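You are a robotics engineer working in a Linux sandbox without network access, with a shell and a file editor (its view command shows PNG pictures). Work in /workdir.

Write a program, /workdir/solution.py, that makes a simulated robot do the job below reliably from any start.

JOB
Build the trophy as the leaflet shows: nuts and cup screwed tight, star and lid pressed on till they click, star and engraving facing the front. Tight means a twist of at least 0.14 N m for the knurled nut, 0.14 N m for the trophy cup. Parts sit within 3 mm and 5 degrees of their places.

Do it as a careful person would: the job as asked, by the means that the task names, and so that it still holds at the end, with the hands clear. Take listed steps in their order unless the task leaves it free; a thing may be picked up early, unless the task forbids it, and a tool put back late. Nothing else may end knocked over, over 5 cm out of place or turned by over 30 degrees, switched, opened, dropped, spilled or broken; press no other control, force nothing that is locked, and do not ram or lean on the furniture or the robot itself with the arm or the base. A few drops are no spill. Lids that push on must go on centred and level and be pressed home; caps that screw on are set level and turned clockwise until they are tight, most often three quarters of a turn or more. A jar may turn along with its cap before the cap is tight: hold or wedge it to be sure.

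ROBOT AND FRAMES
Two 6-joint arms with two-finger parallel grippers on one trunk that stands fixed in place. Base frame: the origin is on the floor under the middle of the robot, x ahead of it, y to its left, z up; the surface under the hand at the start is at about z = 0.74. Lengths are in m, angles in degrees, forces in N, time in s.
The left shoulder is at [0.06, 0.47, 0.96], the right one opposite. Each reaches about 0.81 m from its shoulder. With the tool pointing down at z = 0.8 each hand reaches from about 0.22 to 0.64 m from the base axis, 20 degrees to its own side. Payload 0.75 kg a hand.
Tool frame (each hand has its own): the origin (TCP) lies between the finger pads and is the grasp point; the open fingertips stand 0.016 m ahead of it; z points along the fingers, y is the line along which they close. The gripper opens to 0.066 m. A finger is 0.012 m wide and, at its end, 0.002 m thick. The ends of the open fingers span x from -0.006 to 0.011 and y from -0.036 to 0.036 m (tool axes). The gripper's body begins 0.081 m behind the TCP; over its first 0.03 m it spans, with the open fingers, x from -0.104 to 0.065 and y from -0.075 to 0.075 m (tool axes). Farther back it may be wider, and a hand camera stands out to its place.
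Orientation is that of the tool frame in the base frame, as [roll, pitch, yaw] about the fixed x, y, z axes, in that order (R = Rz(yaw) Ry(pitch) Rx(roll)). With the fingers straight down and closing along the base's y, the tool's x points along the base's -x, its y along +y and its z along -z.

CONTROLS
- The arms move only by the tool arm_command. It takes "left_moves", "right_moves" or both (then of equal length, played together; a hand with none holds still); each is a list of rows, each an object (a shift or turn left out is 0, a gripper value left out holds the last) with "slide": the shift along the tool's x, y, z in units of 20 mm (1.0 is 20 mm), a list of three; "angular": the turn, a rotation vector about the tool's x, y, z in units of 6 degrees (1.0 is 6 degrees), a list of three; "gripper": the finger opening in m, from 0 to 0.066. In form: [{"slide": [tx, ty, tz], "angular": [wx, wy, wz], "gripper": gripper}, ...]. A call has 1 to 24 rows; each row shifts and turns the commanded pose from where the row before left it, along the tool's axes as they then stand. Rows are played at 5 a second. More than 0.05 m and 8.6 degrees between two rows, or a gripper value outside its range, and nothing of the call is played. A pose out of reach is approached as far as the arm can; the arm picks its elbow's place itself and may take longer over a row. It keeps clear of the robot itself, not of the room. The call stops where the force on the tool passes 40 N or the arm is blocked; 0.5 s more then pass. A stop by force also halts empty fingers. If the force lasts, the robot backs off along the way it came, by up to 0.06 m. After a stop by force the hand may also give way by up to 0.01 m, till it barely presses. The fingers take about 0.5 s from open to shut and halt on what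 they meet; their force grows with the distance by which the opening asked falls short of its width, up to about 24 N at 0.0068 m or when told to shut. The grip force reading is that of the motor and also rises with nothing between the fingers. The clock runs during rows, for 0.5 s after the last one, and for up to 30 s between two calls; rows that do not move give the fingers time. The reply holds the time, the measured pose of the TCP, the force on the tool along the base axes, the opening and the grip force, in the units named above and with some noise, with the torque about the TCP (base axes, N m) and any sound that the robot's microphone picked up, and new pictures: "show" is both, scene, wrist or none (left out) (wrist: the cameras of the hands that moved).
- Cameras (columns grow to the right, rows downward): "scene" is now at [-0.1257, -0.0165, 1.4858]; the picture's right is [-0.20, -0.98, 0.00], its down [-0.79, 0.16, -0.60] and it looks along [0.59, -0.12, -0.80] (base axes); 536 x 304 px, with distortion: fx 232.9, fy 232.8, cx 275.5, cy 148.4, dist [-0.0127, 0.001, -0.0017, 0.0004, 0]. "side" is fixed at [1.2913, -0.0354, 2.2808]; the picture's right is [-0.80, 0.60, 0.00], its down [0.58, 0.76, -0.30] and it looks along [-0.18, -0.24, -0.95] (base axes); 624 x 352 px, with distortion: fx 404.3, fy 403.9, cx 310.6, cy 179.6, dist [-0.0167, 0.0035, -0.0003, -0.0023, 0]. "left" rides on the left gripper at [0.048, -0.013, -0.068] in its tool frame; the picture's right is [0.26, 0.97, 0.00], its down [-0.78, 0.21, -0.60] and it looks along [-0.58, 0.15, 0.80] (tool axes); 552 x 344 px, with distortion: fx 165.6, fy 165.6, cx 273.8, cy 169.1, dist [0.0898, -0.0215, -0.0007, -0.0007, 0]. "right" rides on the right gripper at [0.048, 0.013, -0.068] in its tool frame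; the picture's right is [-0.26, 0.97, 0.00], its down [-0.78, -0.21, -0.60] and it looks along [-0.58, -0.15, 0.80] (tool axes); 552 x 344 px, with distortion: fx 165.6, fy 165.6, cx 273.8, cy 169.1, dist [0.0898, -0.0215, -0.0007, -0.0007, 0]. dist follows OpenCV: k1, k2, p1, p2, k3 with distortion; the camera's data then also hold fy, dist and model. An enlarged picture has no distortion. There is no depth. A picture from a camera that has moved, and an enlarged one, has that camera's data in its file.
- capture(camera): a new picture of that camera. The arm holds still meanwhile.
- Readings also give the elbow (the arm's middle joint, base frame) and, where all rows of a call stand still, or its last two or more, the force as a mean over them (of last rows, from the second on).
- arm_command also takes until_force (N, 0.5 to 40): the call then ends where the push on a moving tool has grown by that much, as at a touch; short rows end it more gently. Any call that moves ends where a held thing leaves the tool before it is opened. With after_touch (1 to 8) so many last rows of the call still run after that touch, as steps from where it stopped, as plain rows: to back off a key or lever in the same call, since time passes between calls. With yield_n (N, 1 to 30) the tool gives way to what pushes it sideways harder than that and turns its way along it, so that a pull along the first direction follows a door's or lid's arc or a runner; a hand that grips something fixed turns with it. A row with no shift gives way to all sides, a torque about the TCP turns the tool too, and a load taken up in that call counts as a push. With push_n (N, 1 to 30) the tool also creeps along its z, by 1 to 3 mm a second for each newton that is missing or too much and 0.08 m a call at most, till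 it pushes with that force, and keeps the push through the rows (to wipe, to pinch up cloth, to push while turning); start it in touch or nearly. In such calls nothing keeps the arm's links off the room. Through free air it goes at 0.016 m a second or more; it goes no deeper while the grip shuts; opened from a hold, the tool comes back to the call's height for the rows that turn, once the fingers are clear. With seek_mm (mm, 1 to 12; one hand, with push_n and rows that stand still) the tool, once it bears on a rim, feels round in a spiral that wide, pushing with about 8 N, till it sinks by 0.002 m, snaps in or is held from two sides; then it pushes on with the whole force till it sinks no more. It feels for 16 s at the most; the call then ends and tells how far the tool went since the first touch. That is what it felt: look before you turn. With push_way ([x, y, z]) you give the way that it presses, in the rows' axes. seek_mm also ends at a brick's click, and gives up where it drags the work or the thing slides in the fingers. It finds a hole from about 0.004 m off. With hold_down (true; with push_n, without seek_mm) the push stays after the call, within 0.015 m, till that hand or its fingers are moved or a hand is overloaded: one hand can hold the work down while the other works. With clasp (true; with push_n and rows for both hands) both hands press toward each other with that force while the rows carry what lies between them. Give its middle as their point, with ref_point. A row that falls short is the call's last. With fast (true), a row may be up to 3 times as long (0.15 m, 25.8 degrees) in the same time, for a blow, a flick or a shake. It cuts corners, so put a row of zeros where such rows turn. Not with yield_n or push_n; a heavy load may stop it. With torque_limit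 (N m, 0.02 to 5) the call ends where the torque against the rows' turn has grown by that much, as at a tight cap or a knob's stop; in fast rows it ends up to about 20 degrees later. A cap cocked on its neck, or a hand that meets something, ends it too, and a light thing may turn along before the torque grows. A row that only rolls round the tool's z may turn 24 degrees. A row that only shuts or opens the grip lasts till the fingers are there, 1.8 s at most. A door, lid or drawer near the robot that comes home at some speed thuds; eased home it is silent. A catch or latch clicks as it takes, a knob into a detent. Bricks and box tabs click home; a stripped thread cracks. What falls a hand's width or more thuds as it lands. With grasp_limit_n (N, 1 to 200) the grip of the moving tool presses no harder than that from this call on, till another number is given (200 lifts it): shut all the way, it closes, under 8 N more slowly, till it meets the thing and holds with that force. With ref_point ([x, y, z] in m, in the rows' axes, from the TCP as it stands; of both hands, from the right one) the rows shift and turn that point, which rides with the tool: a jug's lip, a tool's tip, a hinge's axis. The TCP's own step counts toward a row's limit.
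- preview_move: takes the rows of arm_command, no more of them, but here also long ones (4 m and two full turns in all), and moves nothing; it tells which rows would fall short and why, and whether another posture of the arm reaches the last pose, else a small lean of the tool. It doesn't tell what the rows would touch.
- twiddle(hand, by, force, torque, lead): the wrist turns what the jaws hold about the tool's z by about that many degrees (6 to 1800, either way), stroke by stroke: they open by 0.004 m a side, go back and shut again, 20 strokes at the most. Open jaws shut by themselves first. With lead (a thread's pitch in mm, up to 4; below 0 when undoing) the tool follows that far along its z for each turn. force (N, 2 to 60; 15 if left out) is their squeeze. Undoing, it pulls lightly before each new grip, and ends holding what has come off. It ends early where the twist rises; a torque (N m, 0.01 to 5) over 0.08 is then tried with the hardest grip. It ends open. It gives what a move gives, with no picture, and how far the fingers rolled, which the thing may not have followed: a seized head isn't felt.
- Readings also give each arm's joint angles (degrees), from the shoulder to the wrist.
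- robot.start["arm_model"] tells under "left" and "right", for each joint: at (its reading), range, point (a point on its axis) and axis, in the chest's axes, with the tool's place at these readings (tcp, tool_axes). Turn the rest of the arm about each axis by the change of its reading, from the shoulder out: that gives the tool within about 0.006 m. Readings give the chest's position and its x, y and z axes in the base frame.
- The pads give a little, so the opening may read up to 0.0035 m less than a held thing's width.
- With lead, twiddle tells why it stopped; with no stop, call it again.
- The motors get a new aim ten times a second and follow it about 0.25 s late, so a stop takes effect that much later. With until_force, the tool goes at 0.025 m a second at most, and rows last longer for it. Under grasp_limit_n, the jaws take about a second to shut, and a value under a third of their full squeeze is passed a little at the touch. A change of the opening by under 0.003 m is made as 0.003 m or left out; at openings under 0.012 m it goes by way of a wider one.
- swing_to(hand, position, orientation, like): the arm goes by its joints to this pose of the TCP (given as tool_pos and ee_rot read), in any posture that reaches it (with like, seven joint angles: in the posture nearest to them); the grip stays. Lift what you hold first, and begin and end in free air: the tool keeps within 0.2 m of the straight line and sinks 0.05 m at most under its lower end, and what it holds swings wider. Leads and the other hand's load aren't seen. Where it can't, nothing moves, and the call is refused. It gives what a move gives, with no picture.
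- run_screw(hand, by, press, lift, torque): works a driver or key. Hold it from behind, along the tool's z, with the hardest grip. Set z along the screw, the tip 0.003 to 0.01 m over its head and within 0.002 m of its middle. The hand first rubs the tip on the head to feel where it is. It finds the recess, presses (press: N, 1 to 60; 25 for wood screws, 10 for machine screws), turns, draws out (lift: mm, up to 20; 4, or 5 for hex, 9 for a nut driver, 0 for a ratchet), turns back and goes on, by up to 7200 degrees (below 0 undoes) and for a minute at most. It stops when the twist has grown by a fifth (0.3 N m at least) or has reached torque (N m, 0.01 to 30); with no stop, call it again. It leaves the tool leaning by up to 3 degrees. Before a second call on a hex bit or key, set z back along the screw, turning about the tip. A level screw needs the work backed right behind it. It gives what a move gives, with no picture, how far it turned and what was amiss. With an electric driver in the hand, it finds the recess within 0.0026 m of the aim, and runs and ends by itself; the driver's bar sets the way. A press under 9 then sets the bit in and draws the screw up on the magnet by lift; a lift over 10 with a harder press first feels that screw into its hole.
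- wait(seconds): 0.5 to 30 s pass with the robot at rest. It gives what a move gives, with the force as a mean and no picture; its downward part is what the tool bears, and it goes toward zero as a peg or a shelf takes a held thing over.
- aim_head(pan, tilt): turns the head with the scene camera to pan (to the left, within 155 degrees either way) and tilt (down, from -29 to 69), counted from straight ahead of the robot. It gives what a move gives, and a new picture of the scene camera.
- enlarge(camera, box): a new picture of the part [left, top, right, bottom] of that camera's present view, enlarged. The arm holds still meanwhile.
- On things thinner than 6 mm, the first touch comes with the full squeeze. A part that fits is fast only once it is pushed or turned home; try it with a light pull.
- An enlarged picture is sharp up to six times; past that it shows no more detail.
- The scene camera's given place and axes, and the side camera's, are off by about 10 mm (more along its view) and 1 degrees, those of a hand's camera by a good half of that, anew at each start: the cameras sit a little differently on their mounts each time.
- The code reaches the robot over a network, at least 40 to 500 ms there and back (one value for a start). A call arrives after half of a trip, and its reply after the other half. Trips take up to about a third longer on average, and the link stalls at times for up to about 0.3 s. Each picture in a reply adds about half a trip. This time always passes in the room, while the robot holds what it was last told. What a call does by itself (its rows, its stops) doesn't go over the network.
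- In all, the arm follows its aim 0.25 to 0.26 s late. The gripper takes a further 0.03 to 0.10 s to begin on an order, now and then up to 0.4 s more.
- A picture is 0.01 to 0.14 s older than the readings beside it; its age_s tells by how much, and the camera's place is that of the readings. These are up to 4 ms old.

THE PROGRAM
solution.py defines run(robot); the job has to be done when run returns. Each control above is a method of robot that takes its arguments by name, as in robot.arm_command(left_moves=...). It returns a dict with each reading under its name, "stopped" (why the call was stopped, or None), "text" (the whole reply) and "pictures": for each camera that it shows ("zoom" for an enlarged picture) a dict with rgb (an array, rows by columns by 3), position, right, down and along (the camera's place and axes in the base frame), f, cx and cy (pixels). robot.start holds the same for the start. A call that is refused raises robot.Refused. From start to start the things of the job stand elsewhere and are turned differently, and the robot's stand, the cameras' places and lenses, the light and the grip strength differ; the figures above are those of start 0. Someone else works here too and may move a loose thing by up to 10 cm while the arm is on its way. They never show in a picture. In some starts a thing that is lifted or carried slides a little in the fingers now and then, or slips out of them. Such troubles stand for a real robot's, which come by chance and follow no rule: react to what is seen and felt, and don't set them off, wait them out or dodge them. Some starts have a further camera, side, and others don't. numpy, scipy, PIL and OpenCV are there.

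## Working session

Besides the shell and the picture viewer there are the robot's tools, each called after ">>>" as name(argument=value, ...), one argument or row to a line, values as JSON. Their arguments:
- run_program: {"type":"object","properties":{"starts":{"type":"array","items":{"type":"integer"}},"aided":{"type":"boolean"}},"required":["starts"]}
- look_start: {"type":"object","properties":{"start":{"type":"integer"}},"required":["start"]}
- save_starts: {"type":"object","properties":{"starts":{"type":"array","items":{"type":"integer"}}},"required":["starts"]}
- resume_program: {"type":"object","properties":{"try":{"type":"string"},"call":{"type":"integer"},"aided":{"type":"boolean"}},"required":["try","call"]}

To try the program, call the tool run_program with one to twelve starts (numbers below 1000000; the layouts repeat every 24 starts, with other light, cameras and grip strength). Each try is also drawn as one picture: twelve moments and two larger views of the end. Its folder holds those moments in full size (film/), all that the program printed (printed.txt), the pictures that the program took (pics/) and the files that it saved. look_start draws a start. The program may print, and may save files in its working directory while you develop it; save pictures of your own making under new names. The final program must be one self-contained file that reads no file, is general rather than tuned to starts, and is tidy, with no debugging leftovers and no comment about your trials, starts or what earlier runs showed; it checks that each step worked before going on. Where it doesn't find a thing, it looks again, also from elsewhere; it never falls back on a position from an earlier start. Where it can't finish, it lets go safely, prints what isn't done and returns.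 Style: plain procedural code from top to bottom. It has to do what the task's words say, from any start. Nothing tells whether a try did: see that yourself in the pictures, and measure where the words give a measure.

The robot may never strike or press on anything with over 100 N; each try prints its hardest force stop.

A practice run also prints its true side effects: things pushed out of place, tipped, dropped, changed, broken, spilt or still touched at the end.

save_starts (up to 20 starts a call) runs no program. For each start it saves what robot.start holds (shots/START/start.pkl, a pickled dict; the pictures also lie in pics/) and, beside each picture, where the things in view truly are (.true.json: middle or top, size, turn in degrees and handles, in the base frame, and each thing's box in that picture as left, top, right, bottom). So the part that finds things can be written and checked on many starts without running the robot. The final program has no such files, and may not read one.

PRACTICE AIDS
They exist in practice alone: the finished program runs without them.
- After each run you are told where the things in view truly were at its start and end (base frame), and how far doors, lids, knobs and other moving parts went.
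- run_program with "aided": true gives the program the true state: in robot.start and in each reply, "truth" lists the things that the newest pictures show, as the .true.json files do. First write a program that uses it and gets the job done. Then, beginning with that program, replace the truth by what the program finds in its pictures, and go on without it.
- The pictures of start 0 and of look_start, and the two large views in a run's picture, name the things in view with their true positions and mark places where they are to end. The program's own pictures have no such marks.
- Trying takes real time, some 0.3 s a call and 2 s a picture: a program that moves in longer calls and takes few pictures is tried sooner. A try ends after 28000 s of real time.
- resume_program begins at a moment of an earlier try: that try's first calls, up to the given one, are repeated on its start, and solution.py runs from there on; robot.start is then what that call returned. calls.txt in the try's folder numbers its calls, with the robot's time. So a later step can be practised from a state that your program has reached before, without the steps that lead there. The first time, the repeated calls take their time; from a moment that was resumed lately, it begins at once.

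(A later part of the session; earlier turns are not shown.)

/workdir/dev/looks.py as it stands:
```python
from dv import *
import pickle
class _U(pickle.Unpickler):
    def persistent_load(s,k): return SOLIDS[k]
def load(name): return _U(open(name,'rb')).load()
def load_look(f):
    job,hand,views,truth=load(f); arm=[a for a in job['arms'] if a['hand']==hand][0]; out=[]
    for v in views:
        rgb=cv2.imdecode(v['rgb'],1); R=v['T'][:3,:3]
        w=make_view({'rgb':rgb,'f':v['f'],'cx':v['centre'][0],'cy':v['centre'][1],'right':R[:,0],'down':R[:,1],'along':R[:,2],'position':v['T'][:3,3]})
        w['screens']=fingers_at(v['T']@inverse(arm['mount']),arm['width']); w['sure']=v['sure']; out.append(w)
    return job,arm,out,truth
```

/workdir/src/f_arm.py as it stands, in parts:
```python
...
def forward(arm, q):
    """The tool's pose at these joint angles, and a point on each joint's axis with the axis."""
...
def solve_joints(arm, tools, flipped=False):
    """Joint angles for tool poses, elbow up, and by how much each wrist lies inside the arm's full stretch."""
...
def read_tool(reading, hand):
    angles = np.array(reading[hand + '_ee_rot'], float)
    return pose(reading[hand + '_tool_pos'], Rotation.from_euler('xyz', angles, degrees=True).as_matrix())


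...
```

```bash
cd /workdir; cat src/k_job.py dev/wrap.py mk.sh dev/x4.py
```

```text
# ---------------------------------------------------------------- the job
# The leaflet's steps: part, what it goes on, its places there (mm), how far above them it enters (mm), its finish.

STEPS = [('star', 'base', [(14, 0, 30)], 8, 'press'),
         ('foot', 'base', [(14, -56, 30), (14, 56, 30)], 107.5, 'rest'),
         ('tall column', 'base', [(14, -56, 42), (14, 56, 42)], 95.5, 'rest'),
         ('plate', 'base', [(-39, 0, 30)], 8, 'rest'),
         ('deck', 'base', [(14, 0, 112)], 25.5, 'rest'),
         ('nut', 'base', [(14, -56, 126), (14, 56, 126)], 11.5, 'screw'),
         ('riser', 'deck', [(0, 0, 14)], 64, 'rest'),
         ('short column', 'deck', [(0, 0, 28)], 50, 'rest'),
         ('collar', 'deck', [(0, 0, 60)], 18, 'rest'),
         ('cup', 'deck', [(0, 0, 68)], 10, 'screw'),
         ('lid', 'cup', [(0, 0, 60.3)], 5.7, 'press')]


def new_job(robot):
    names = ['base'] + [name for name, _, places, _, _ in STEPS for _ in places]
    parts = [{'name': name, 'state': 'lost', 'T': None} for name in names]
    goals = [{'name': name, 'support': parts[names.index(support)], 'offset': pose(np.array(place) * MM),
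              'entry': entry * MM, 'finish': finish, 'part': None, 'done': False}
             for name, support, places, entry, finish in STEPS for place in places]
    return {'robot': robot, 'arms': [new_arm(robot.start, hand) for hand in SIDE], 'parts': parts, 'base': parts[0],
            'goals': goals, 'fixtures': [], 'clicks': 0}


def take_in(job, view, parts):
    """Looks for these parts in the view and notes where they are."""
    known = [body for body in bodies_of(job) if all(body[1] is not part['T'] for part in parts)]
    waiting = list(parts)
    for found in find_parts(view, [part['name'] for part in parts], known):
        alike = [part for part in waiting if part['name'] == found['name']]
        part = min(alike, key=lambda p: 1 if p['state'] == 'lost' else np.linalg.norm((p['T'] - found['T'])[:3, 3]))
        part['T'], part['state'] = found['T'], 'loose'
        waiting = [other for other in waiting if other is not part]


def survey(job):
    """Looks over the table with the head camera and notes where the loose parts are."""
    view = survey_view(job) if all(park(job, arm) for arm in job['arms']) else None
    if view is None:
        return None
    if job['base']['state'] == 'lost':
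        leaflet = find_leaflet(view)
        job['fixtures'] = [(leaflet, np.eye(4))] if leaflet else []
    take_in(job, view, [part for part in job['parts'] if part['state'] in ('loose', 'lost')])
    return view


def leaning(position, heading, lean):
    return pose(position, spin(2, heading * DEG) @ spin(1, -lean * DEG) @ np.diag([-1, 1, -1]))


def calibrate(job, arm):
    """Measures the hand camera's mount and the errors of the arm's readings; gives the views of the base."""
    base, side, views = job['base'], SIDE[arm['hand']], []
    for k, (x, y, z, heading, lean) in enumerate(((-0.14, 0.15, 0.21, -35, 15), (-0.09, 0.17, 0.17, -70, 30),
                                                  (-0.17, 0.10, 0.16, -10, 25))):
        if go_to(job, arm, leaning(base['T'][:3, 3] + [x, side * y, z], side * heading, lean)):
            if 'measured' not in arm and measure_mount(job, arm):
                arm['measured'] = True
            set_grip(job, arm, OPEN)
            if not views:
                look(job, arm, [corners_of(base, 0.15)], [body for body in bodies_of(job) if body[1] is not None][1:])
            views += [view for view in look(job, arm, [corners_of(base, 0.06)], []) if view['sure']]
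    return views if 'measured' in arm else []


def prepare(job):
    for arm in job['arms']:
        reset_aim(job, arm)
    view = survey(job)
    if view is None or job['base']['state'] == 'lost':
        return False
    views = []
    for arm in job['arms']:
        arm['stand'] = view['stand']
        views.append(calibrate(job, arm))
    if not all(views):
        return False
    base = job['base']
    base['T'] = pose(base['T'][:3, 3] * [1, 1, 0], least_turn(base['T'][:3, 2], UP) @ base['T'][:3, :3])
    base['T'] = fit_solid(views[0] + views[1], SOLIDS['base'], base['T'],
                          spread([2 * MM, 2 * MM, 0.1 * MM], [0.02 * DEG, 0.02 * DEG, DEG]), bodies_of(job, base))['T']
    base['state'] = 'placed'
    return True


# ---- dev wrapper (not part of the final program)
import pickle, time, os, sys, traceback
np.set_printoptions(precision=2, suppress=True, linewidth=200)
DEV={'n':0,'t0':time.time(),'clock':0,'k':0,'job':None,'log':[],'truth':None,'draw':True}
def d6(A,B):
    d=difference(A,B); return np.r_[d[:3]*1000,d[3:]/DEG].round(1)
def say(*a): print('%4d %5.0f %5.0f'%(DEV['n'],DEV['clock'],time.time()-DEV['t0']),*a,flush=True)
class Spy:
    def __init__(s,robot): s.robot=robot; s.start=robot.start; s.Refused=robot.Refused
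    def __getattr__(s,name):
        f=getattr(s.robot,name)
        def call(**kw):
            r=f(**kw); DEV['n']+=1; DEV['clock']=r.get('clock',DEV['clock'])
            if r.get('truth'): DEV['truth']=r['truth']
            DEV['log'].append((DEV['n'],name,kw,{k:v for k,v in r.items() if k not in('pictures','truth')}))
            extra=[l for l in r['text'].split('\n') if l.strip() and not l.startswith(('left_','right_','clock','chest','head pan','left joints allow','right joints allow'))]
            if extra and name not in('enlarge','capture','aim_head'): say('TEXT',' | '.join(extra)[:400])
            if r.get('stopped'): say('STOPPED',r['stopped'])
            for k in r:
                if 'sound' in k or 'heard' in k: say('SOUND',k,r[k])
            return r
        return call
def strip(job): return {k:v for k,v in job.items() if k!='robot'}
class _P(pickle.Pickler):
    def persistent_id(s,o):
        for k,v in SOLIDS.items():
            if o is v: return k
class _U(pickle.Unpickler):
    def persistent_load(s,k): return SOLIDS[k]
def dump(obj,name):
    with open(name,'wb') as f: _P(f).dump(obj)
def load(name): return _U(open(name,'rb')).load()
def save(job,tag,extra=None):
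    dump((strip(job),extra,DEV['n']),'state_%04d_%s.pkl'%(DEV['n'],tag.replace(' ','_')))
def resume(robot,path):
    job,extra,DEV['n']=load(path); job['robot']=Spy(robot); return job,extra
def overlay(views,items,tag):
    ims=[]
    for v in views:
        im=v['rgb'].copy()
        for rows_of,col in items:
            rows,T=rows_of(v)
            for u in (project(v,apply(T,rows[:,:3])) if len(rows) else []): cv2.circle(im,tuple(int(x) for x in u.clip(-999,9999)*16),9,col,-1,cv2.LINE_AA,4)
        cv2.putText(im,'%d %s'%(DEV['n'],tag),(4,14),0,.45,(255,255,255),3,cv2.LINE_AA); cv2.putText(im,'%d %s'%(DEV['n'],tag),(4,14),0,.45,(0,0,0),1,cv2.LINE_AA); ims.append(im)
    for im in ims:
        DEV['k']+=1; cv2.imwrite('o_%04d_%03d.jpg'%(DEV['n'],DEV['k']),im[:,:,::-1],[1,88])
def light(views): return [{k:(cv2.imencode('.png',x)[1] if k=='rgb' else x) for k,x in v.items() if k not in('colour','red','lines','screens')} for v in views]
_register=register
def register(views,bodies,steady,cov,pivot,tries):
    t=time.time(); f=_register(views,bodies,steady,cov,pivot,tries)
    say('   reg sh%.2f n%d su%.0f'%(f['share'],f['count'],f['surprise']),'corr',d6(f['correction']@pose(pivot),pose(pivot)),'sd',(np.sqrt(np.diag(f['covariance']))[:3]*1000).round(2),'tries',tries,'t%.1f'%(time.time()-t))
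    DEV['reg']=(bodies,steady)
    if not DEV.get('infit') or f['share']<.45: overlay([corrected(v,f['correction']) for v in views],[(lambda v:(landmarks(v,bodies,steady),np.eye(4)),(0,255,255))],'reg %.2f'%f['share'])
    return f
_fit_solid=fit_solid
def fit_solid(views,solid,T,cov,others=(),tries=0,guess=None):
    t=time.time(); f=_fit_solid(views,solid,T,cov,others,tries,guess)
    if sys._getframe(1).f_code.co_name!='best_guess':
        name=[k for k,v in SOLIDS.items() if v is solid][0]; who=sys._getframe(1).f_code.co_name; M=pose(solid['middle'])
        say('   fit',who,name,'sh%.2f n%d su%.0f'%(f['share'],f['count'],f['surprise']),'moved',d6(f['T']@M,T@M),'at',(f['T'][:3,3]*1000).round(1),'tilt %.1f'%(tilt_of(f['T'])/DEG),'t%.1f'%(time.time()-t))
        items=[(lambda v:(visible_edges(v,solid,f['T'],others),f['T']),(0,255,0))]
        if 'reg' in DEV: items.insert(0,(lambda v:(landmarks(v,DEV['reg'][0]+[(solid,f['T'])]*(who=='measure_held'),DEV['reg'][1]),np.eye(4)),(0,255,255)))
        if not tries or f['share']<.5: overlay(views,items,'%s %s %.2f'%(who,name,f['share']))
    return f
_look=look
def look(job,arm,framings,steady=None):
    DEV['infit']=steady is None; pre=pickle.dumps(None); views=_look(job,arm,framings,steady); DEV['infit']=False
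    dump((strip(job),arm['hand'],light(views),DEV['truth']),'look_%04d.pkl'%DEV['n']); return views
def traced(name,show=lambda a,r:''):
    f=globals()[name]
    def g(*a,**k):
        n=DEV['n']; t=time.time(); r=f(*a,**k); say(' ',name,'calls',DEV['n']-n,'t%.0f'%(time.time()-t),show(a,r)); return r
    globals()[name]=g
def describe(arm,tool):
    z=tool[:3,2]; q=joints_for(arm,tool)/DEG
    return 'az%d ln%d%s'%(np.degrees(np.arctan2(z[1],z[0])),np.degrees(np.arccos(-z[2])),' UP' if tool[2,0]>0.05 else '')+' q'+str(q.round().astype(int).tolist()).replace(' ','')
traced('settle',lambda a,r:'%s left %s'%(r,d6(tool_now(a[1])@pose(a[3]),a[2]@pose(a[3]))))
traced('glide',lambda a,r:'left %s'%d6(tool_now(a[1]),a[2]))
traced('travel',lambda a,r:'%s %s left %s'%(a[1]['hand'],r,d6(tool_now(a[1]),tool_at(a[1],a[2]))))
traced('bear_down',lambda a,r:'F%d at %s w %s'%(a[3],(-miss_at(a[1],a[2],a[1]['held']['spot'])*np.r_[1e3,1e3,1e3,1/DEG,1/DEG,1/DEG]).round(1),a[1]['wrench']))
traced('enter',lambda a,r:'%s at %s'%(r,(-miss_at(a[1],a[2],a[1]['held']['spot'])*np.r_[1e3,1e3,1e3,1/DEG,1/DEG,1/DEG]).round(1)))
traced('steer',lambda a,r:'at %s w %s'%((-miss_at(a[1],a[2],a[3])*np.r_[1e3,1e3,1e3,1/DEG,1/DEG,1/DEG]).round(1),a[1]['wrench']))
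traced('look_at_trophy',lambda a,r:'base %s yaw %.1f'%(a[0]['base']['T'][:3,3]*1000,np.degrees(np.arctan2(a[0]['base']['T'][1,0],a[0]['base']['T'][0,0]))))
traced('quick_stroke',lambda a,r:'%s %s'%(r,(-miss_at(a[1],a[2],PAD)*np.r_[1e3,1e3,1e3,1/DEG,1/DEG,1/DEG]).round(1)))
traced('twist',lambda a,r:'%s w %s'%(r,a[1]['wrench']))
traced('lower',lambda a,r:'at %s'%((-miss_at(a[1],a[2],a[1]['held']['spot'])*np.r_[1e3,1e3,1e3,1/DEG,1/DEG,1/DEG]).round(1)))
traced('set_grip',lambda a,r:'%.1f -> %.1f'%(a[2]*1000,r*1000))
traced('measure_mount',lambda a,r:'%s %s'%(r,d6(a[1]['mount'],a[1]['given_mount'])))
traced('survey',lambda a,r:' '.join(p['name'] for p in a[0]['parts'] if p['state']=='lost'))
traced('plan_move',lambda a,m:'NONE' if m is None else '== %s %s %.1f h%d %s -> %s %s'%(m['part']['name'],m['arm']['hand'],m['cost'],apply(m['grip'],PAD)[2]*1000,describe(m['arm'],m['part']['T']@m['grip']),describe(m['arm'],m['rest']@m['turn']@m['grip']),'' if m['goal'] else 'RELAY'))
def guarded(body):
    def run(robot):
        try: body(robot)
        except Exception: traceback.print_exc(file=sys.stdout)
        finally: pickle.dump(DEV['log'],open('calls.pkl','wb')); say('end')
    return run
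#!/bin/bash
cd /workdir; cat src/*.py dev/wrap.py "$@" > solution.py; python3 -m py_compile solution.py && wc -l solution.py
def true_of(name):
    return [(t['centre'],t['yaw'],t['tilt']) for t in (DEV['truth'] or []) if name.split()[-1] in t['name'] and name.split()[0] in t['name']]
def bring(job,name):
    for n in range(5):
        goals=[g for g in job['goals'] if g['name']==name and not g['done']]
        m=plan_move(job,[p for p in job['parts'] if p['name']==name and p['state']=='loose'],goals)
        if not pick(job,m): say('pick failed'); survey(job); continue
        say('in hand',d6(m['part']['in hand'],inverse(m['grip'])))
        if m['goal']: return m
        set_down(job,m['arm'],m['rest']@m['turn'])
def do(job,name):
    m=bring(job,name); arm,goal=m['arm'],m['goal']; save(job,name+'_lifted',m)
    seat=thread_on(job,arm,goal,m['turn']); save(job,name+'_entered',(m,seat))
    if seat is None: raise Exception('not entered')
    if goal['finish']=='screw': return m,seat
    (press if goal['finish']=='press' else lower)(job,arm,seat)
    let_go(job,arm,goal_pose(goal)@m['turn'],'placed')
    v=look(job,arm,[corners_of(m['part'],.03)])
    f=fit_solid(v,SOLIDS[name],m['part']['T'],spread(1.5*MM,1.5*DEG),bodies_of(job,m['part']))
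    say('TRUE',true_of(name),'base',true_of('base'))
    goal['done']=True; save(job,name)
@guarded
def run(robot):
    job=new_job(Spy(robot)); prepare(job); save(job,'prepared')
    for name in ('star','foot','foot','tall column','tall column','plate','deck','nut'): do(job,name)
```

View /workdir/runs/026_start9/film.png

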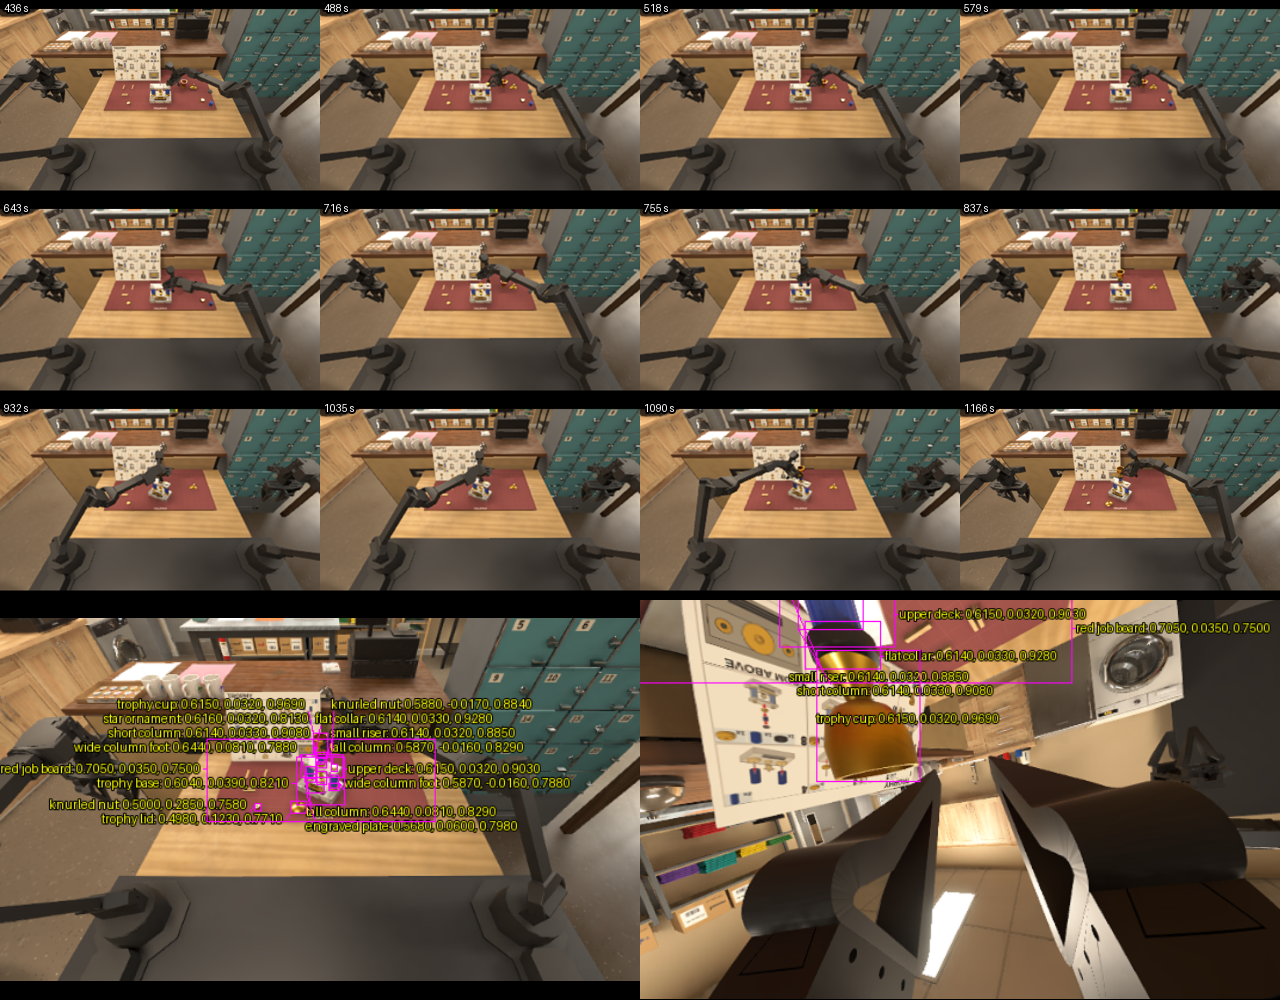

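```bash
cd /workdir; cat dev/dv.py | head -20; cat > dev/tq.py <<'E'
import sys,pickle; sys.path.insert(0,'dev')
from looks import *
run=sys.argv[1]; hand=sys.argv[2]; a,b=int(sys.argv[3]),int(sys.argv[4])
import glob
job=load(sorted(glob.glob('runs/%s/state_*'%run))[0])[0]
arm=[x for x in job['arms'] if x['hand']==hand][0]
q0=None
for n,name,kw,r in pickle.load(open('runs/%s/calls.pkl'%run,'rb')):
    if a<=n<=b and hand+'_ft_force' in r:
        tool=read_tool(r,hand); q=solve_joints(arm,tool)[0]
        T,pts,axes=forward(arm,q)
        J=np.vstack([np.cross(axes,T[:3,3]-pts).T,axes.T]); w=np.r_[r[hand+'_ft_force'],r[hand+'_ft_torque']]
        print(n,name[:6],len(kw.get(hand+'_moves',[])),'tau',(J.T@w).round(2),'dq',None if q0 is None else np.degrees(q-q0).round(1),'axz',axes[3:,2].round(2),'w %.1f f %.1f'%(r[hand+'_grip_width']*1000,r[hand+'_finger_force']))
        q0=q
E
python3 dev/tq.py 026_start9 right 230 234; python3 dev/tq.py 026_start9 right 281 306; python3 dev/tq.py 026_start9 right 406 410;  python3 dev/tq.py 026_start9 left 481 520
```

```text
import sys, json, glob, pickle, time, os
sys.path.insert(0,'/workdir/dev')
for _f in sorted(glob.glob('/workdir/src/*.py')): exec(compile(open(_f).read(),_f,'exec'))
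np.set_printoptions(precision=2, suppress=True, linewidth=170)
def loadpic(f):
    d=json.load(open(f.replace('.png','.json')))
    d={k:(np.array(v) if isinstance(v,list) else v) for k,v in d.items()}
    d['rgb']=cv2.imread(f)[:,:,::-1].copy(); return d
def draw(view,items,scale=2,text=None):
    im=cv2.resize(view['rgb'],None,fx=scale,fy=scale,interpolation=cv2.INTER_CUBIC)
    for rows,T,col in items:
        if len(rows)==0: continue
        for u in project(view,apply(T,rows[:,:3])):
            cv2.circle(im,tuple(int(x) for x in ((u+.5)*scale-.5)*16),16 if scale>1.2 else 10,col,-1,cv2.LINE_AA,4)
    if text: cv2.putText(im,text,(4,16),0,.5,(0,255,0),1,cv2.LINE_AA)
    return im
def sheet(ims,cols=2,out='/tmp/m.png'):
    h=max(i.shape[0] for i in ims); w=max(i.shape[1] for i in ims); r=-(-len(ims)//cols)
    M=np.zeros((h*r,w*cols,3),'u1')
    for k,i in enumerate(ims): M[k//cols*h:k//cols*h+i.shape[0],k%cols*w:k%cols*w+i.shape[1]]=i
230 arm_co 2 tau [ 0.99 -3.04  0.16  0.14  1.08 -0.11] dq None axz [-0.17  0.38 -0.77] w 22.3 f 32.9
231 arm_co 2 tau [ 0.15 -6.78 -3.62  0.51 -0.86 -0.02] dq [ 0.  -0.   0.1  0.1 -0.2  0.1] axz [-0.18  0.39 -0.77] w 22.3 f 32.4
232 arm_co 8 tau [-1.73 -1.34  1.73 -0.17  2.38 -0.02] dq [ 11.2   4.1  -7.9 -50.6   9.2  83.1] axz [-0.11 -0.46 -0.78] w 22.0 f 32.9
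233 arm_co 1 tau [-1.35  1.39  3.55  0.11  3.11 -0.01] dq [ 0.   0.1 -0.1 -0.   0.1  0.1] axz [-0.11 -0.46 -0.78] w 22.0 f 33.0
234 arm_co 1 tau [-0.34  0.24  0.23  0.06  0.11  0.05] dq [-0.   0.  -0.1 -0.1  0.2 -0.1] axz [-0.11 -0.46 -0.78] w 37.1 f 0.2
281 arm_co 18 tau [ 5.15  0.93  4.4  -0.24  5.48 -0.05] dq None axz [-0.12  0.75 -0.63] w 33.6 f 0.0
283 arm_co 18 tau [ 4.42  1.13  4.52 -0.4   5.42 -0.03] dq [ 0.   0.  -0.1  0.   0.2 -0.2] axz [-0.12  0.75 -0.63] w 33.9 f 0.0
285 arm_co 2 tau [ 0.67 -1.78 -0.61  0.31  0.7  -0.04] dq [ 0.   0.  -0.   0.  -0.7 -0.1] axz [-0.12  0.76 -0.63] w 33.9 f 0.2
286 arm_co 2 tau [ 1.71  0.37  1.06 -0.05  1.44 -0.01] dq [ 0.  -0.1  0.1  0.7 -0.1 -0.8] axz [-0.12  0.76 -0.62] w 33.9 f 0.0
287 arm_co 1 tau [ 2.24  0.5   1.31  0.01  1.6  -0.03] dq [-0.1  0.6 -1.4 -0.4  0.6  0.7] axz [-0.11  0.76 -0.62] w 22.3 f 19.1
288 arm_co 13 tau [ 0.83  0.16  1.12 -0.04  0.48 -0.05] dq [  9.5 -16.8  32.7 -27.3 -43.6  48.6] axz [-0.37  0.35 -0.65] w 22.3 f 19.0
289 swing_ 0 tau [ 2.21  1.17  4.36 -0.09  2.24 -0.05] dq [-0.1  0.  -0.1  0.5  0.3 -0.4] axz [-0.37  0.36 -0.65] w 22.0 f 19.2
291 arm_co 1 tau [ 0.88  0.82  2.35 -0.01  1.43  0.02] dq [-0.   0.   0.   0.4 -0.1 -0.5] axz [-0.37  0.37 -0.65] w 22.0 f 32.1
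292 arm_co 1 tau [-0.56 -0.6  -2.76  0.1  -1.2   0.01] dq [  1.2   0.   -0.1 -12.   -1.1  14.3] axz [-0.37  0.18 -0.65] w 22.0 f 32.6
294 arm_co 1 tau [-0.41 -2.92  0.79 -0.01  1.06 -0.05] dq [  1.2  -0.1   0.2 -13.4  -0.5  15.8] axz [-0.37 -0.03 -0.65] w 22.3 f 32.6
296 arm_co 1 tau [-1.56 -0.93  4.26 -0.08  2.49 -0.11] dq [  1.1   0.4  -0.7 -11.9   1.2  14.1] axz [-0.37 -0.22 -0.65] w 22.3 f 32.7
298 arm_co 1 tau [-1.42 -2.17  2.75  0.1   1.79  0.01] dq [  1.2   0.4  -0.5 -11.6   1.6  14. ] axz [-0.37 -0.4  -0.65] w 22.3 f 32.7
300 arm_co 1 tau [-2.49 -1.68  2.98  0.1   2.23  0.08] dq [ 1.2  0.9 -1.6 -8.2  3.2 10.9] axz [-0.35 -0.52 -0.65] w 22.0 f 32.5
302 arm_co 1 tau [-2.14 -1.42  3.17  0.19  2.38  0.05] dq [ 1.   0.9 -1.4 -6.   3.   8.6] axz [-0.34 -0.6  -0.64] w 21.2 f 30.0
304 arm_co 1 tau [-1.86 -0.56  2.62  0.14  2.06  0.04] dq [ 0.   0.1 -0.2 -0.2  0.2  0.3] axz [-0.34 -0.6  -0.64] w 21.2 f 29.4
305 arm_co 1 tau [-0.5  -0.73 -1.28 -0.15 -0.56  0.05] dq [-0.1  0.  -0.1 -0.1  0.  -0.1] axz [-0.34 -0.6  -0.64] w 36.0 f 0.1
306 arm_co 9 tau [ 1.23  1.82 -3.49 -0.33 -2.99 -0.08] dq [ 0.7 -6.1  3.8  1.7  2.2 -1.5] axz [-0.3  -0.59 -0.64] w 36.0 f 0.0
406 arm_co 2 tau [-0.8  -6.18 -3.61  0.59 -0.67 -0.04] dq None axz [ 0.07  0.59 -0.58] w 51.3 f 33.2
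407 arm_co 2 tau [ 1.33 -4.28  0.18  0.49  2.65 -0.02] dq [-0.   0.1 -0.2  0.1  0.1 -0.1] axz [ 0.07  0.6  -0.58] w 51.3 f 32.3
408 arm_co 8 tau [-2.76 -1.06  2.52 -0.25  3.46 -0.07] dq [ 14.5  -1.6   3.  -69.7  -2.5  89.3] axz [ 0.05 -0.54 -0.6 ] w 51.3 f 32.7
409 arm_co 1 tau [ 2.64 -6.03 -6.21 -0.45 -3.78  0.01] dq [ 0.1  0.1  0.  -0.7 -0.   0.6] axz [ 0.05 -0.55 -0.6 ] w 51.3 f 32.7
410 arm_co 1 tau [-1.13  0.95  1.75  0.16  1.43  0.09] dq [ 0.   0.1 -0.1  0.   0.2  0.2] axz [ 0.05 -0.55 -0.6 ] w 65.3 f 0.0
481 arm_co 1 tau [ 3.18  1.68  4.88 -0.27  4.95  0.08] dq None axz [ 0.05  0.65 -0.65] w 48.1 f 0.0
482 arm_co 10 tau [-2.07  0.95  5.5   0.27  3.7   0.02] dq [ 15.  -12.4  22.9 -66.2 -26.   92.5] axz [-0.14 -0.42 -0.64] w 48.1 f 0.0
484 arm_co 1 tau [-0.76 -1.3   1.66  0.03  1.84 -0.03] dq [ 0.1  0.1 -0.2 -0.6  0.1  0.5] axz [-0.14 -0.43 -0.64] w 65.8 f 0.0
485 arm_co 21 tau [ 4.19  2.4   5.46 -0.32  5.29 -0.01] dq [-15.1  12.1 -22.3  67.   25.9 -93.2] axz [ 0.04  0.66 -0.65] w 66.1 f 0.0
486 arm_co 1 tau [ 1.45  0.07  1.87 -0.04  2.35  0.03] dq [-0.  -0.1  0.1  0.  -0.1 -0.3] axz [ 0.04  0.66 -0.65] w 49.0 f 0.1
487 arm_co 10 tau [-2.07  0.63  5.46  0.23  3.68 -0.  ] dq [ 15.  -12.3  23.  -66.6 -26.9  92.8] axz [-0.14 -0.43 -0.64] w 48.7 f 0.0
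489 arm_co 1 tau [-1.1  -0.13  4.13  0.25  3.08 -0.02] dq [ 0.   0.  -0.1 -0.3  0.   0.2] axz [-0.14 -0.43 -0.63] w 65.8 f 0.1
490 arm_co 21 tau [ 3.97  2.61  5.64 -0.47  5.22 -0.01] dq [-14.9  11.7 -21.8  66.5  26.  -92.4] axz [ 0.03  0.65 -0.65] w 65.8 f 0.0
491 arm_co 1 tau [ 2.67 -0.2   2.22  0.02  2.77 -0.01] dq [-0.1 -0.   0.   0.3  0.1 -0.7] axz [ 0.03  0.65 -0.65] w 48.7 f 0.1
492 arm_co 10 tau [-1.89  1.35  5.8   0.35  3.77  0.03] dq [ 15.1 -11.6  21.5 -66.7 -25.5  93.6] axz [-0.14 -0.43 -0.64] w 48.7 f 0.1
494 arm_co 1 tau [-1.46  1.16  5.57  0.43  3.58  0.05] dq [ 0.1  0.2 -0.4 -0.6  0.4  0.3] axz [-0.14 -0.44 -0.64] w 65.5 f 0.1
495 arm_co 21 tau [ 3.79  2.4   5.49 -0.53  5.26 -0.04] dq [-15.1  12.  -22.2  67.1  25.8 -93.4] axz [ 0.04  0.65 -0.65] w 65.8 f 0.1
496 arm_co 1 tau [ 4.29  1.89  5.11 -0.33  5.24 -0.12] dq [-0.   0.2 -0.3  0.1  0.3 -0. ] axz [ 0.04  0.65 -0.65] w 48.7 f 0.0
497 arm_co 9 tau [-1.73  1.25  5.74  0.32  3.7  -0.01] dq [ 14.9 -12.5  23.  -65.4 -26.6  91.8] axz [-0.14 -0.41 -0.64] w 48.7 f 0.0
499 arm_co 1 tau [-1.67  1.1   5.54  0.39  3.6   0.06] dq [ 0.   0.2 -0.4 -0.   0.3 -0. ] axz [-0.14 -0.41 -0.64] w 65.5 f 0.1
500 arm_co 21 tau [ 2.15  0.05  1.73  0.    2.15 -0.01] dq [-14.9  12.3 -22.6  65.3  26.  -91.6] axz [ 0.04  0.65 -0.65] w 65.5 f 0.0
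501 arm_co 1 tau [ 3.67  1.25  4.32 -0.29  4.59 -0.07] dq [-0.   0.1 -0.1 -0.   0.3  0. ] axz [ 0.04  0.65 -0.65] w 48.7 f 0.0
502 arm_co 9 tau [-1.84  0.77  5.55  0.3   3.69  0.01] dq [ 14.9 -12.9  23.9 -65.5 -27.1  91.9] axz [-0.15 -0.42 -0.64] w 48.4 f 0.1
504 arm_co 1 tau [-1.02 -1.11  1.47  0.01  1.61 -0.02] dq [ 0.1  0.1 -0.1 -0.3  0.1  0.3] axz [-0.15 -0.42 -0.64] w 65.5 f 0.0
505 arm_co 21 tau [ 4.06  1.81  5.14 -0.37  5.11 -0.03] dq [-14.9  11.9 -22.2  66.2  26.  -92.4] axz [ 0.03  0.66 -0.65] w 65.5 f 0.0
506 arm_co 1 tau [2.29 0.46 2.3  0.08 2.66 0.08] dq [-0.   0.  -0.1 -0.   0.  -0. ] axz [ 0.03  0.66 -0.65] w 0.0 f 23.2
507 arm_co 1 tau [-3.67 -0.62 -4.73  0.26 -4.82  0.05] dq [ 0.7 -2.8  4.8 -1.2 -4.9  2. ] axz [-0.    0.64 -0.64] w 0.0 f 23.4
509 arm_co 1 tau [-3.69  0.1  -4.65  0.17 -4.69  0.04] dq [ 0.9 -2.3  3.7 -2.2 -4.7  3.2] axz [-0.03  0.61 -0.64] w 0.0 f 23.6
511 arm_co 1 tau [-3.05 -0.15 -4.79  0.26 -4.3   0.03] dq [ 0.8 -2.1  3.5 -2.  -4.5  3.3] axz [-0.05  0.58 -0.63] w 0.0 f 23.9
513 arm_co 1 tau [-3.11  0.52 -4.61  0.12 -4.11  0.03] dq [ 1.1 -1.7  2.5 -3.2 -3.9  4.5] axz [-0.07  0.53 -0.63] w 0.0 f 23.2
515 arm_co 1 tau [-2.09  0.42 -4.54  0.24 -3.67  0.04] dq [ 1.  -1.3  1.9 -3.4 -3.4  5. ] axz [-0.08  0.48 -0.62] w 0.0 f 23.1
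517 arm_co 1 tau [-2.67  0.51 -4.53  0.01 -3.59  0.06] dq [ 1.2 -1.1  1.6 -4.8 -3.1  6.5] axz [-0.09  0.41 -0.62] w 0.0 f 24.1
519 arm_co 1 tau [-1.23  0.87 -3.39  0.04 -2.71 -0.03] dq [ 0.  -0.1  0.2 -0.2 -0.3  0. ] axz [-0.09  0.41 -0.62] w 0.0 f 23.7
520 arm_co 1 tau [-1.25  0.39 -4.56  0.15 -3.44 -0.02] dq [-0.  -0.   0.1  0.3 -0.3 -0.4] axz [-0.09  0.41 -0.61] w 66.1 f 0.0
```

```bash
cd /workdir; for r in 021_start2 022_start9; do echo == $r; grep -n -E "== star|bear_down|SOUND|TRUE|enter calls|measure_held star|fit do star|set_grip|in hand" runs/$r/printed.txt | sed -n '1,200p' | awk '/== star/{p=1} p' | head -32 | cut -c1-190; done; ls /tmp/found*.pkl; cat dev/truth.py dev/t_plan.py dev/looks.py
```

```text
== 021_start2
1:  40    72     4   plan_move calls 0 t1 == star left 4.7 h7 az-20 ln41 UP q[-50,27,139,138,28,32] -> az-12 ln59 q[-58,57,69,85,37,-113] 
10:  47    95    29   set_grip calls 1 t2 0.0 -> 24.4
12:  48    97    33 in hand [ 0.3 -0.   0.   0.1 -0.2  0. ]
15:  52   109    58    fit measure_held star sh0.75 n215 su1 moved [ 0.8 -0.1 -1.6 -0.1  0.7  0.1] at [-129.7   -1.5   52.7] tilt 0.6 t0.0
17:  61   121    79   bear_down calls 1 t4 F3 at [-0.3 -0.1  7.6 -0.1  0.7 -0. ] w [ 1.8  -2.6   5.    0.   -0.08  0.23]
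18:  62   122    84   bear_down calls 1 t4 F3 at [-0.3 -0.1  7.6  0.   0.5 -0.2] w [ 1.7  -3.7   5.7   0.08 -0.11  0.24]
19:  63   124    89   bear_down calls 1 t6 F3 at [-0.2 -0.1  7.5  0.1  0.5 -0.2] w [-3.7   5.4   8.1  -0.01 -0.19  0.02]
20:  64   125    94   bear_down calls 1 t4 F3 at [-0.1  0.   7.3  0.1  0.5 -0.2] w [ 1.9  -4.4   5.2  -0.16  0.   -0.13]
21:  65   126    98   bear_down calls 1 t5 F3 at [-0.3  0.1  7.3 -0.   0.5  0. ] w [ 8.1  -5.5   3.6  -0.32  0.09 -0.35]
22:  66   127   103   bear_down calls 1 t5 F3 at [ 0.1  0.1  6.6 -0.1  0.5 -0.2] w [ 1.4  -3.2   5.5   0.07 -0.06  0.25]
23:  67   129   108   bear_down calls 1 t5 F3 at [-0.3  0.3  6.6  0.1  0.2 -0.4] w [ 11.8  -12.4   -0.9   -0.29  -0.05  -0.44]
24:  68   130   112   bear_down calls 1 t4 F3 at [-0.5 -0.   6.4 -0.1 -0.  -0.5] w [ 2.7  -2.9   4.8   0.08 -0.16  0.22]
25:  69   131   118   bear_down calls 1 t5 F3 at [-0.1  0.1  3.8 -0.3  0.2 -1.1] w [-1.3   2.8   6.3  -0.13 -0.05 -0.21]
26:  69   131   118   enter calls 17 t60 True at [-0.1  0.1  3.8 -0.3  0.2 -1.1]
27:  69   131   118 in hand [ 1.4 -0.   1.2  0.   0.5 -0.2]
28:  70   132   122   bear_down calls 1 t4 F3 at [-0.1  0.   3.8 -0.4  0.2 -1. ] w [ 6.   -6.3   3.7  -0.15  0.05 -0.15]
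30:  71   134   127   bear_down calls 1 t5 F6 at [-0.1 -0.1  3.5 -0.7  0.  -1. ] w [ 5.2  -6.3   4.9  -0.22 -0.01 -0.09]
32:  72   135   132   bear_down calls 1 t5 F9 at [-0.2 -0.   3.  -0.8  0.  -0.9] w [ 6.3  -7.4   6.   -0.03 -0.38  0.09]
34:  73   136   137   bear_down calls 1 t5 F12 at [-0.1 -0.2  2.1 -1.1  0.1 -1. ] w [ 5.1  -3.9   9.9   0.02 -0.27  0.12]
36:  74   137   141   bear_down calls 1 t4 F15 at [ 0.  -0.2  1.8 -0.9  0.1 -1.1] w [ 4.8  -2.5  12.2  -0.25  0.11 -0.21]
38:  75   139   146   bear_down calls 1 t5 F18 at [-0.1 -0.2  1.6 -0.8  0.1 -1.1] w [ 6.2  -1.8  14.3  -0.16  0.02 -0.37]
40:  76   140   151   bear_down calls 1 t4 F21 at [-0.2 -0.3  1.4 -0.7 -0.  -1.3] w [ 4.3   0.4  16.2  -0.12 -0.19 -0.35]
42:  77   141   155   bear_down calls 1 t4 F24 at [-0.3 -0.3  1.3 -0.6  0.1 -1.3] w [ 6.3  -4.7  16.7  -0.01 -0.31 -0.1 ]
44:  78   142   160   bear_down calls 1 t5 F28 at [-0.4 -0.3  0.9 -0.8  0.  -1.2] w [ 10.6  -11.2   16.3   -0.07  -0.34   0.08]
47:  79   144   165 SOUND heard snap
48:  79   144   165   bear_down calls 1 t5 F32 at [-0.4 -0.4 -1.  -1.   0.3 -1.3] w [ 12.4  -11.2   19.1   -0.14  -0.2    0.11]
50:  80   145   170   bear_down calls 1 t5 F20 at [-0.3 -0.4 -1.1 -0.8  0.2 -1.5] w [ 4.7  -4.7  16.7  -0.07  0.02 -0.2 ]
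52:  81   146   176   bear_down calls 1 t6 F10 at [-0.3 -0.3 -0.9 -0.7  0.1 -1.6] w [ 1.6  -0.5  11.   -0.19  0.11 -0.21]
55:  83   146   182    fit measure_held star sh0.76 n183 su3 moved [ 1.8 -0.6  1.6  0.2 -0.6  0.1] at [-129.3   -0.4   30.4] tilt 0.9 t0.1
56:  85   150   190   set_grip calls 1 t3 38.4 -> 38.4
== 022_start9
33:  40    73   115   plan_move calls 0 t1 == star left 4.8 h7 az-4 ln50 UP q[-61,45,97,82,40,48] -> az0 ln64 q[-53,62,62,85,46,-118] 
43:  48    95   143   set_grip calls 1 t3 0.0 -> 24.9
45:  49    98   149 in hand [ 0.3 -0.   0.5  0.  -0.2 -0.2]
48:  53   106   170    fit measure_held star sh0.88 n228 su2 moved [-0.6  0.3  0.8  0.  -0.6 -0. ] at [-130.5    1.2   49.5] tilt 0.9 t0.1
49:  53   106   170    fit measure_held star sh0.87 n227 su1 moved [-1.7 -0.2  0.7  0.5 -0.5 -2.4] at [-131.6    0.9   49.4] tilt 1.1 t0.2
50:  53   106   170    fit measure_held star sh0.80 n230 su1 moved [-0.1  0.   0.7 -0.1  0.  -0. ] at [-130.4    0.9   49.4] tilt 0.3 t0.0
57:  58   113   184   enter calls 5 t14 True at [ 0.2  0.3  5.3 -0.1 -0.2 -0.4]
59:  59   114   188   bear_down calls 1 t4 F6 at [ 0.2  0.4  2.8 -0.  -0.3 -0.5] w [10.6  -9.8   5.8   0.05 -0.17  0.28]
61:  60   116   193   bear_down calls 1 t5 F12 at [ 0.7  0.2  1.9 -0.3 -0.4 -0.7] w [ 6.6  -5.8  15.4  -0.04 -0.05  0.1 ]
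63:  61   117   198   bear_down calls 1 t5 F16 at [ 0.7  0.3  1.7  0.1 -0.5 -0.9] w [ 8.6  -8.3  18.9  -0.21 -0.1   0.12]
65:  62   118   203   bear_down calls 1 t5 F20 at [ 0.2  0.4  1.  -0.3 -0.5 -0.8] w [ 15.4  -14.4   18.2    0.08  -0.39   0.21]
67:  63   119   208   bear_down calls 1 t4 F24 at [-0.3  0.4 -0.1 -0.3 -0.4 -0.8] w [ 2.5  -2.4  29.7  -0.28 -0.11  0.08]
69:  64   120   212   bear_down calls 1 t4 F28 at [-0.1  0.3 -0.3 -0.3 -0.4 -0.9] w [ 0.2  -2.7  35.2   0.1  -0.53  0.49]
71:  65   121   215   bear_down calls 1 t4 F31 at [-0.   0.3 -0.4 -0.3 -0.4 -0.9] w [ 1.5  -2.4  38.6  -0.06 -0.35  0.22]
73:  67   124   223 SOUND heard snap
74:  67   124   223   set_grip calls 1 t2 38.9 -> 38.9
77:  69   126   228    fit do star sh0.86 n249 su1 moved [ 0.2  0.2  0.2 -0.3 -0.  -1.2] at [-130.4    0.3   29.9] tilt 0.3 t0.0
78:  69   126   228 TRUE [([0.574, 0.035, 0.813], 86.0, 0)] base [([0.56, 0.035, 0.821], -90.0, 0)]
88:  74   139   245   set_grip calls 1 t4 0.0 -> 43.2
90:  75   141   248 in hand [ 0.6 -0.1  0.3  0.4 -0.2 -0.2]
102:  83   152   268   enter calls 5 t10 True at [  0.5  -0.2 104.4   0.2   0.2  -0.1]
108:  87   161   295   bear_down calls 1 t5 F2 at [-0.5 -0.2  1.7 -0.2  0.3  0.6] w [12.   -8.    3.7   0.02  0.21 -0.16]
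110:  89   164   302   set_grip calls 1 t3 57.2 -> 57.1
114:  91   166   306 TRUE [([0.573, 0.092, 0.788], -98.0, 0), ([0.554, -0.15, 0.758], -167.0, 0)] base [([0.56, 0.035, 0.821], -90.0, 0)]
125:  99   189   335   set_grip calls 1 t2 0.0 -> 44.9
127: 100   191   338 in hand [-0.   0.   0.   0.   0.1  0.1]
140: 109   204   366   enter calls 6 t16 True at [  1.2  -0.5 104.1  -0.3  -0.1   0. ]
147: 114   214   398   bear_down calls 1 t3 F2 at [ 0.1 -0.5  0.8  0.8 -0.2 -0.3] w [13.7  10.3   2.2  -0.16  0.2   0.21]
149: 116   217   405   set_grip calls 1 t4 58.9 -> 58.9
153: 118   220   409 TRUE [([0.573, 0.091, 0.788], -98.0, 0), ([0.573, -0.021, 0.788], -105.0, 0)] base [([0.56, 0.035, 0.821], -90.0, 0)]
164: 125   253   460   set_grip calls 1 t5 0.0 -> 32.2
166: 126   256   466 in hand [ 0.4 -0.1  1.   0.  -0.1 -0.2]
/tmp/found0.pkl
/tmp/found1.pkl
/tmp/found10.pkl
/tmp/found11.pkl
/tmp/found12.pkl
/tmp/found13.pkl
/tmp/found3.pkl
/tmp/found4.pkl
/tmp/found5.pkl
/tmp/found6.pkl
/tmp/found7.pkl
/tmp/found8.pkl
import json,glob
def things(s):
    th={}
    for f in glob.glob(f'/workdir/shots/{s}/pics/*.true.json'):
        for t in json.load(open(f))['things']:
            k=(t['name'],tuple(t['centre']))
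            if k not in th: th[k]=t
    return [th[k] for k in sorted(th)]
from dv import *
from truth import things
class Fake: pass
def true_pose(t,m):
    n=NAMES[t['name']]
    R=spin(2,(t['yaw']+90)*DEG)@spin(1,t['tilt']*DEG)
    return n,R
def fake_job(s):
    stand,leaf,found,start=pickle.load(open(f'/tmp/found{s}.pkl','rb'))
    r=Fake(); r.start=pickle.load(open(f'shots/{s}/start.pkl','rb')); job=new_job(r); job['fixtures']=[(leaf,np.eye(4))]
    pl=[x for x in things(s) if 'plate' in x['name']][0]['centre']
    for a in job['arms']: a['stand']=pose(-np.array([pl[0]+.11,pl[1]-.3,.752]))
    for f in found:
        p=[p for p in job['parts'] if p['name']==f['name'] and p['state']=='lost'][0]; p['T']=f['T']; p['state']='loose'
    job['base']['state']='placed'; job['base']['T']=pose([-.145,0,0]); return job
def describe(arm,tool):
    z=tool[:3,2]; q=joints_for(arm,tool)/DEG
    return 'az%d ln%d%s'%(np.degrees(np.arctan2(z[1],z[0])),np.degrees(np.arccos(-z[2])),' UP' if tool[2,0]>0.05 else '')+' q'+str(q.round().astype(int).tolist()).replace(' ','')
def plan_all(job,verbose=True):
    out=[]
    for name,*_ in STEPS:
        for n in range(8):
            goals=[g for g in job['goals'] if g['name']==name and not g['done']]
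            if not goals: break
            t=time.time(); m=plan_move(job,[p for p in job['parts'] if p['name']==name and p['state']=='loose'],goals); t=time.time()-t
            if m is None: print('  NO PLAN',name); out.append('NO '+name); break
            arm,part=m['arm'],m['part']; a=part['T']@m['grip']; T=m['rest']@m['turn']; b=T@m['grip']; msg=''
            t2=time.time()
            for other in job['arms']:
                if other is not arm: other['q']=solve_joints(other,pose([0.28,0.52*SIDE[other['hand']],1.05],np.diag([-1,1,-1])))[0]
            c=route(job,arm,joints_for(arm,backed(a)),wider(m['width'])); msg+=' r%s'%(c and len(c))
            arm['q']=joints_for(arm,shifted(a,LIFT*UP)); arm['held']=part; part['state']='held'; part['in hand']=inverse(m['grip'])
            c=route(job,arm,joints_for(arm,shifted(b,UP*(m['goal']['entry']+.012 if m['goal'] else LIFT))),m['width']); msg+=' r%s'%(c and len(c))
            arm['q']=joints_for(arm,backed(b)); arm['held']=None
            if verbose: print(' ',name,arm['hand'][0],'%.1f'%m['cost'],'t%.1f+%.1f'%(t,time.time()-t2),'h%d'%(apply(m['grip'],PAD)[2]*1000),describe(arm,a),'->',describe(arm,b),'' if m['goal'] else 'RELAY %s t%d'%((T[:2,3]*1000).round(),tilt_of(T)/DEG),msg)
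            out.append('%s%s%.1f%s'%(name[:4],arm['hand'][0].upper() if m['goal'] else '~',m['cost'],' NOROUTE' if 'None' in msg else ''))
            part['T']=m['rest']; part['state']='placed' if m['goal'] else 'loose'
            if m['goal']: m['goal']['done']=True
        for g in job['goals']:
            if g['name']==name and not g['done']:
                p=[p for p in job['parts'] if p['name']==name and p['state']=='loose'][0]; p['T']=goal_pose(g); p['state']='placed'; g['done']=True
    return out
if __name__=='__main__':
    for s in [int(a) for a in sys.argv[1:]]:
        t=time.time(); print(s,' '.join(plan_all(fake_job(s),len(sys.argv)<4)),'%.0fs'%(time.time()-t))
from dv import *
import pickle
class _U(pickle.Unpickler):
    def persistent_load(s,k): return SOLIDS[k]
def load(name): return _U(open(name,'rb')).load()
def load_look(f):
    job,hand,views,truth=load(f); arm=[a for a in job['arms'] if a['hand']==hand][0]; out=[]
    for v in views:
        rgb=cv2.imdecode(v['rgb'],1); R=v['T'][:3,:3]
        w=make_view({'rgb':rgb,'f':v['f'],'cx':v['centre'][0],'cy':v['centre'][1],'right':R[:,0],'down':R[:,1],'along':R[:,2],'position':v['T'][:3,3]})
        w['screens']=fingers_at(v['T']@inverse(arm['mount']),arm['width']); w['sure']=v['sure']; out.append(w)
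    return job,arm,out,truth
```

```bash
cd /workdir; python3 - <<'E'
import json
d=json.load(open('shots/0/pics/000_scene.true.json'))
for t in (d if isinstance(d,list) else d.get('things',d)): print({k:v for k,v in t.items() if k!='box'})
E
nproc; free -g | head -2
```

```text
{'name': 'wide column foot', 'centre': [0.444, 0.095, 0.758], 'size': [0.046, 0.044, 0.012], 'yaw': 33.0, 'tilt': 0, 'foot_top_z': [0.752, 0.764]}
{'name': 'tall column', 'centre': [0.547, 0.231, 0.787], 'size': [0.034, 0.032, 0.07], 'yaw': -118.0, 'tilt': 0, 'foot_top_z': [0.752, 0.822]}
{'name': 'wide column foot', 'centre': [0.429, -0.122, 0.754], 'size': [0.046, 0.044, 0.012], 'yaw': 104.0, 'tilt': 21, 'foot_top_z': [0.739, 0.769]}
{'name': 'tall column', 'centre': [0.371, -0.241, 0.756], 'size': [0.034, 0.032, 0.07], 'yaw': -91.0, 'tilt': 90, 'foot_top_z': [0.735, 0.777]}
{'name': 'upper deck', 'centre': [0.69, 0.225, 0.799], 'size': [0.156, 0.052, 0.078], 'yaw': -90.0, 'tilt': 0, 'foot_top_z': [0.76, 0.838]}
{'name': 'small riser', 'centre': [0.695, -0.158, 0.759], 'size': [0.036, 0.034, 0.014], 'yaw': 49.0, 'tilt': 0, 'foot_top_z': [0.752, 0.766]}
{'name': 'short column', 'centre': [0.624, -0.409, 0.768], 'size': [0.026, 0.025, 0.032], 'yaw': -72.0, 'tilt': 0, 'foot_top_z': [0.752, 0.784]}
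{'name': 'flat collar', 'centre': [0.498, -0.429, 0.756], 'size': [0.038, 0.036, 0.008], 'yaw': -110.0, 'tilt': 0, 'foot_top_z': [0.752, 0.76]}
{'name': 'engraved plate', 'centre': [0.595, 0.235, 0.768], 'size': [0.08, 0.004, 0.032], 'yaw': -90.0, 'tilt': 0, 'foot_top_z': [0.752, 0.784]}
{'name': 'knurled nut', 'centre': [0.5, 0.185, 0.758], 'size': [0.024, 0.023, 0.013], 'yaw': -90.0, 'tilt': 0, 'foot_top_z': [0.752, 0.765]}
{'name': 'knurled nut', 'centre': [0.5, -0.315, 0.758], 'size': [0.024, 0.023, 0.013], 'yaw': -90.0, 'tilt': 0, 'foot_top_z': [0.752, 0.765]}
{'name': 'star ornament', 'centre': [0.421, -0.003, 0.749], 'size': [0.04, 0.025, 0.061], 'yaw': -7.0, 'tilt': 100, 'foot_top_z': [0.731, 0.767]}
{'name': 'trophy cup', 'centre': [0.695, -0.265, 0.785], 'size': [0.054, 0.054, 0.066], 'yaw': -90.0, 'tilt': 0, 'foot_top_z': [0.752, 0.818]}
{'name': 'trophy lid', 'centre': [0.695, -0.375, 0.771], 'size': [0.056, 0.055, 0.039], 'yaw': -90.0, 'tilt': 0, 'foot_top_z': [0.752, 0.791]}
{'name': 'trophy base', 'centre': [0.56, -0.065, 0.821], 'size': [0.17, 0.11, 0.137], 'yaw': -90.0, 'tilt': 0, 'foot_top_z': [0.752, 0.889]}
2
               total        used        free      shared  buff/cache   available
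Mem:               3           0           3           0           0           3
```

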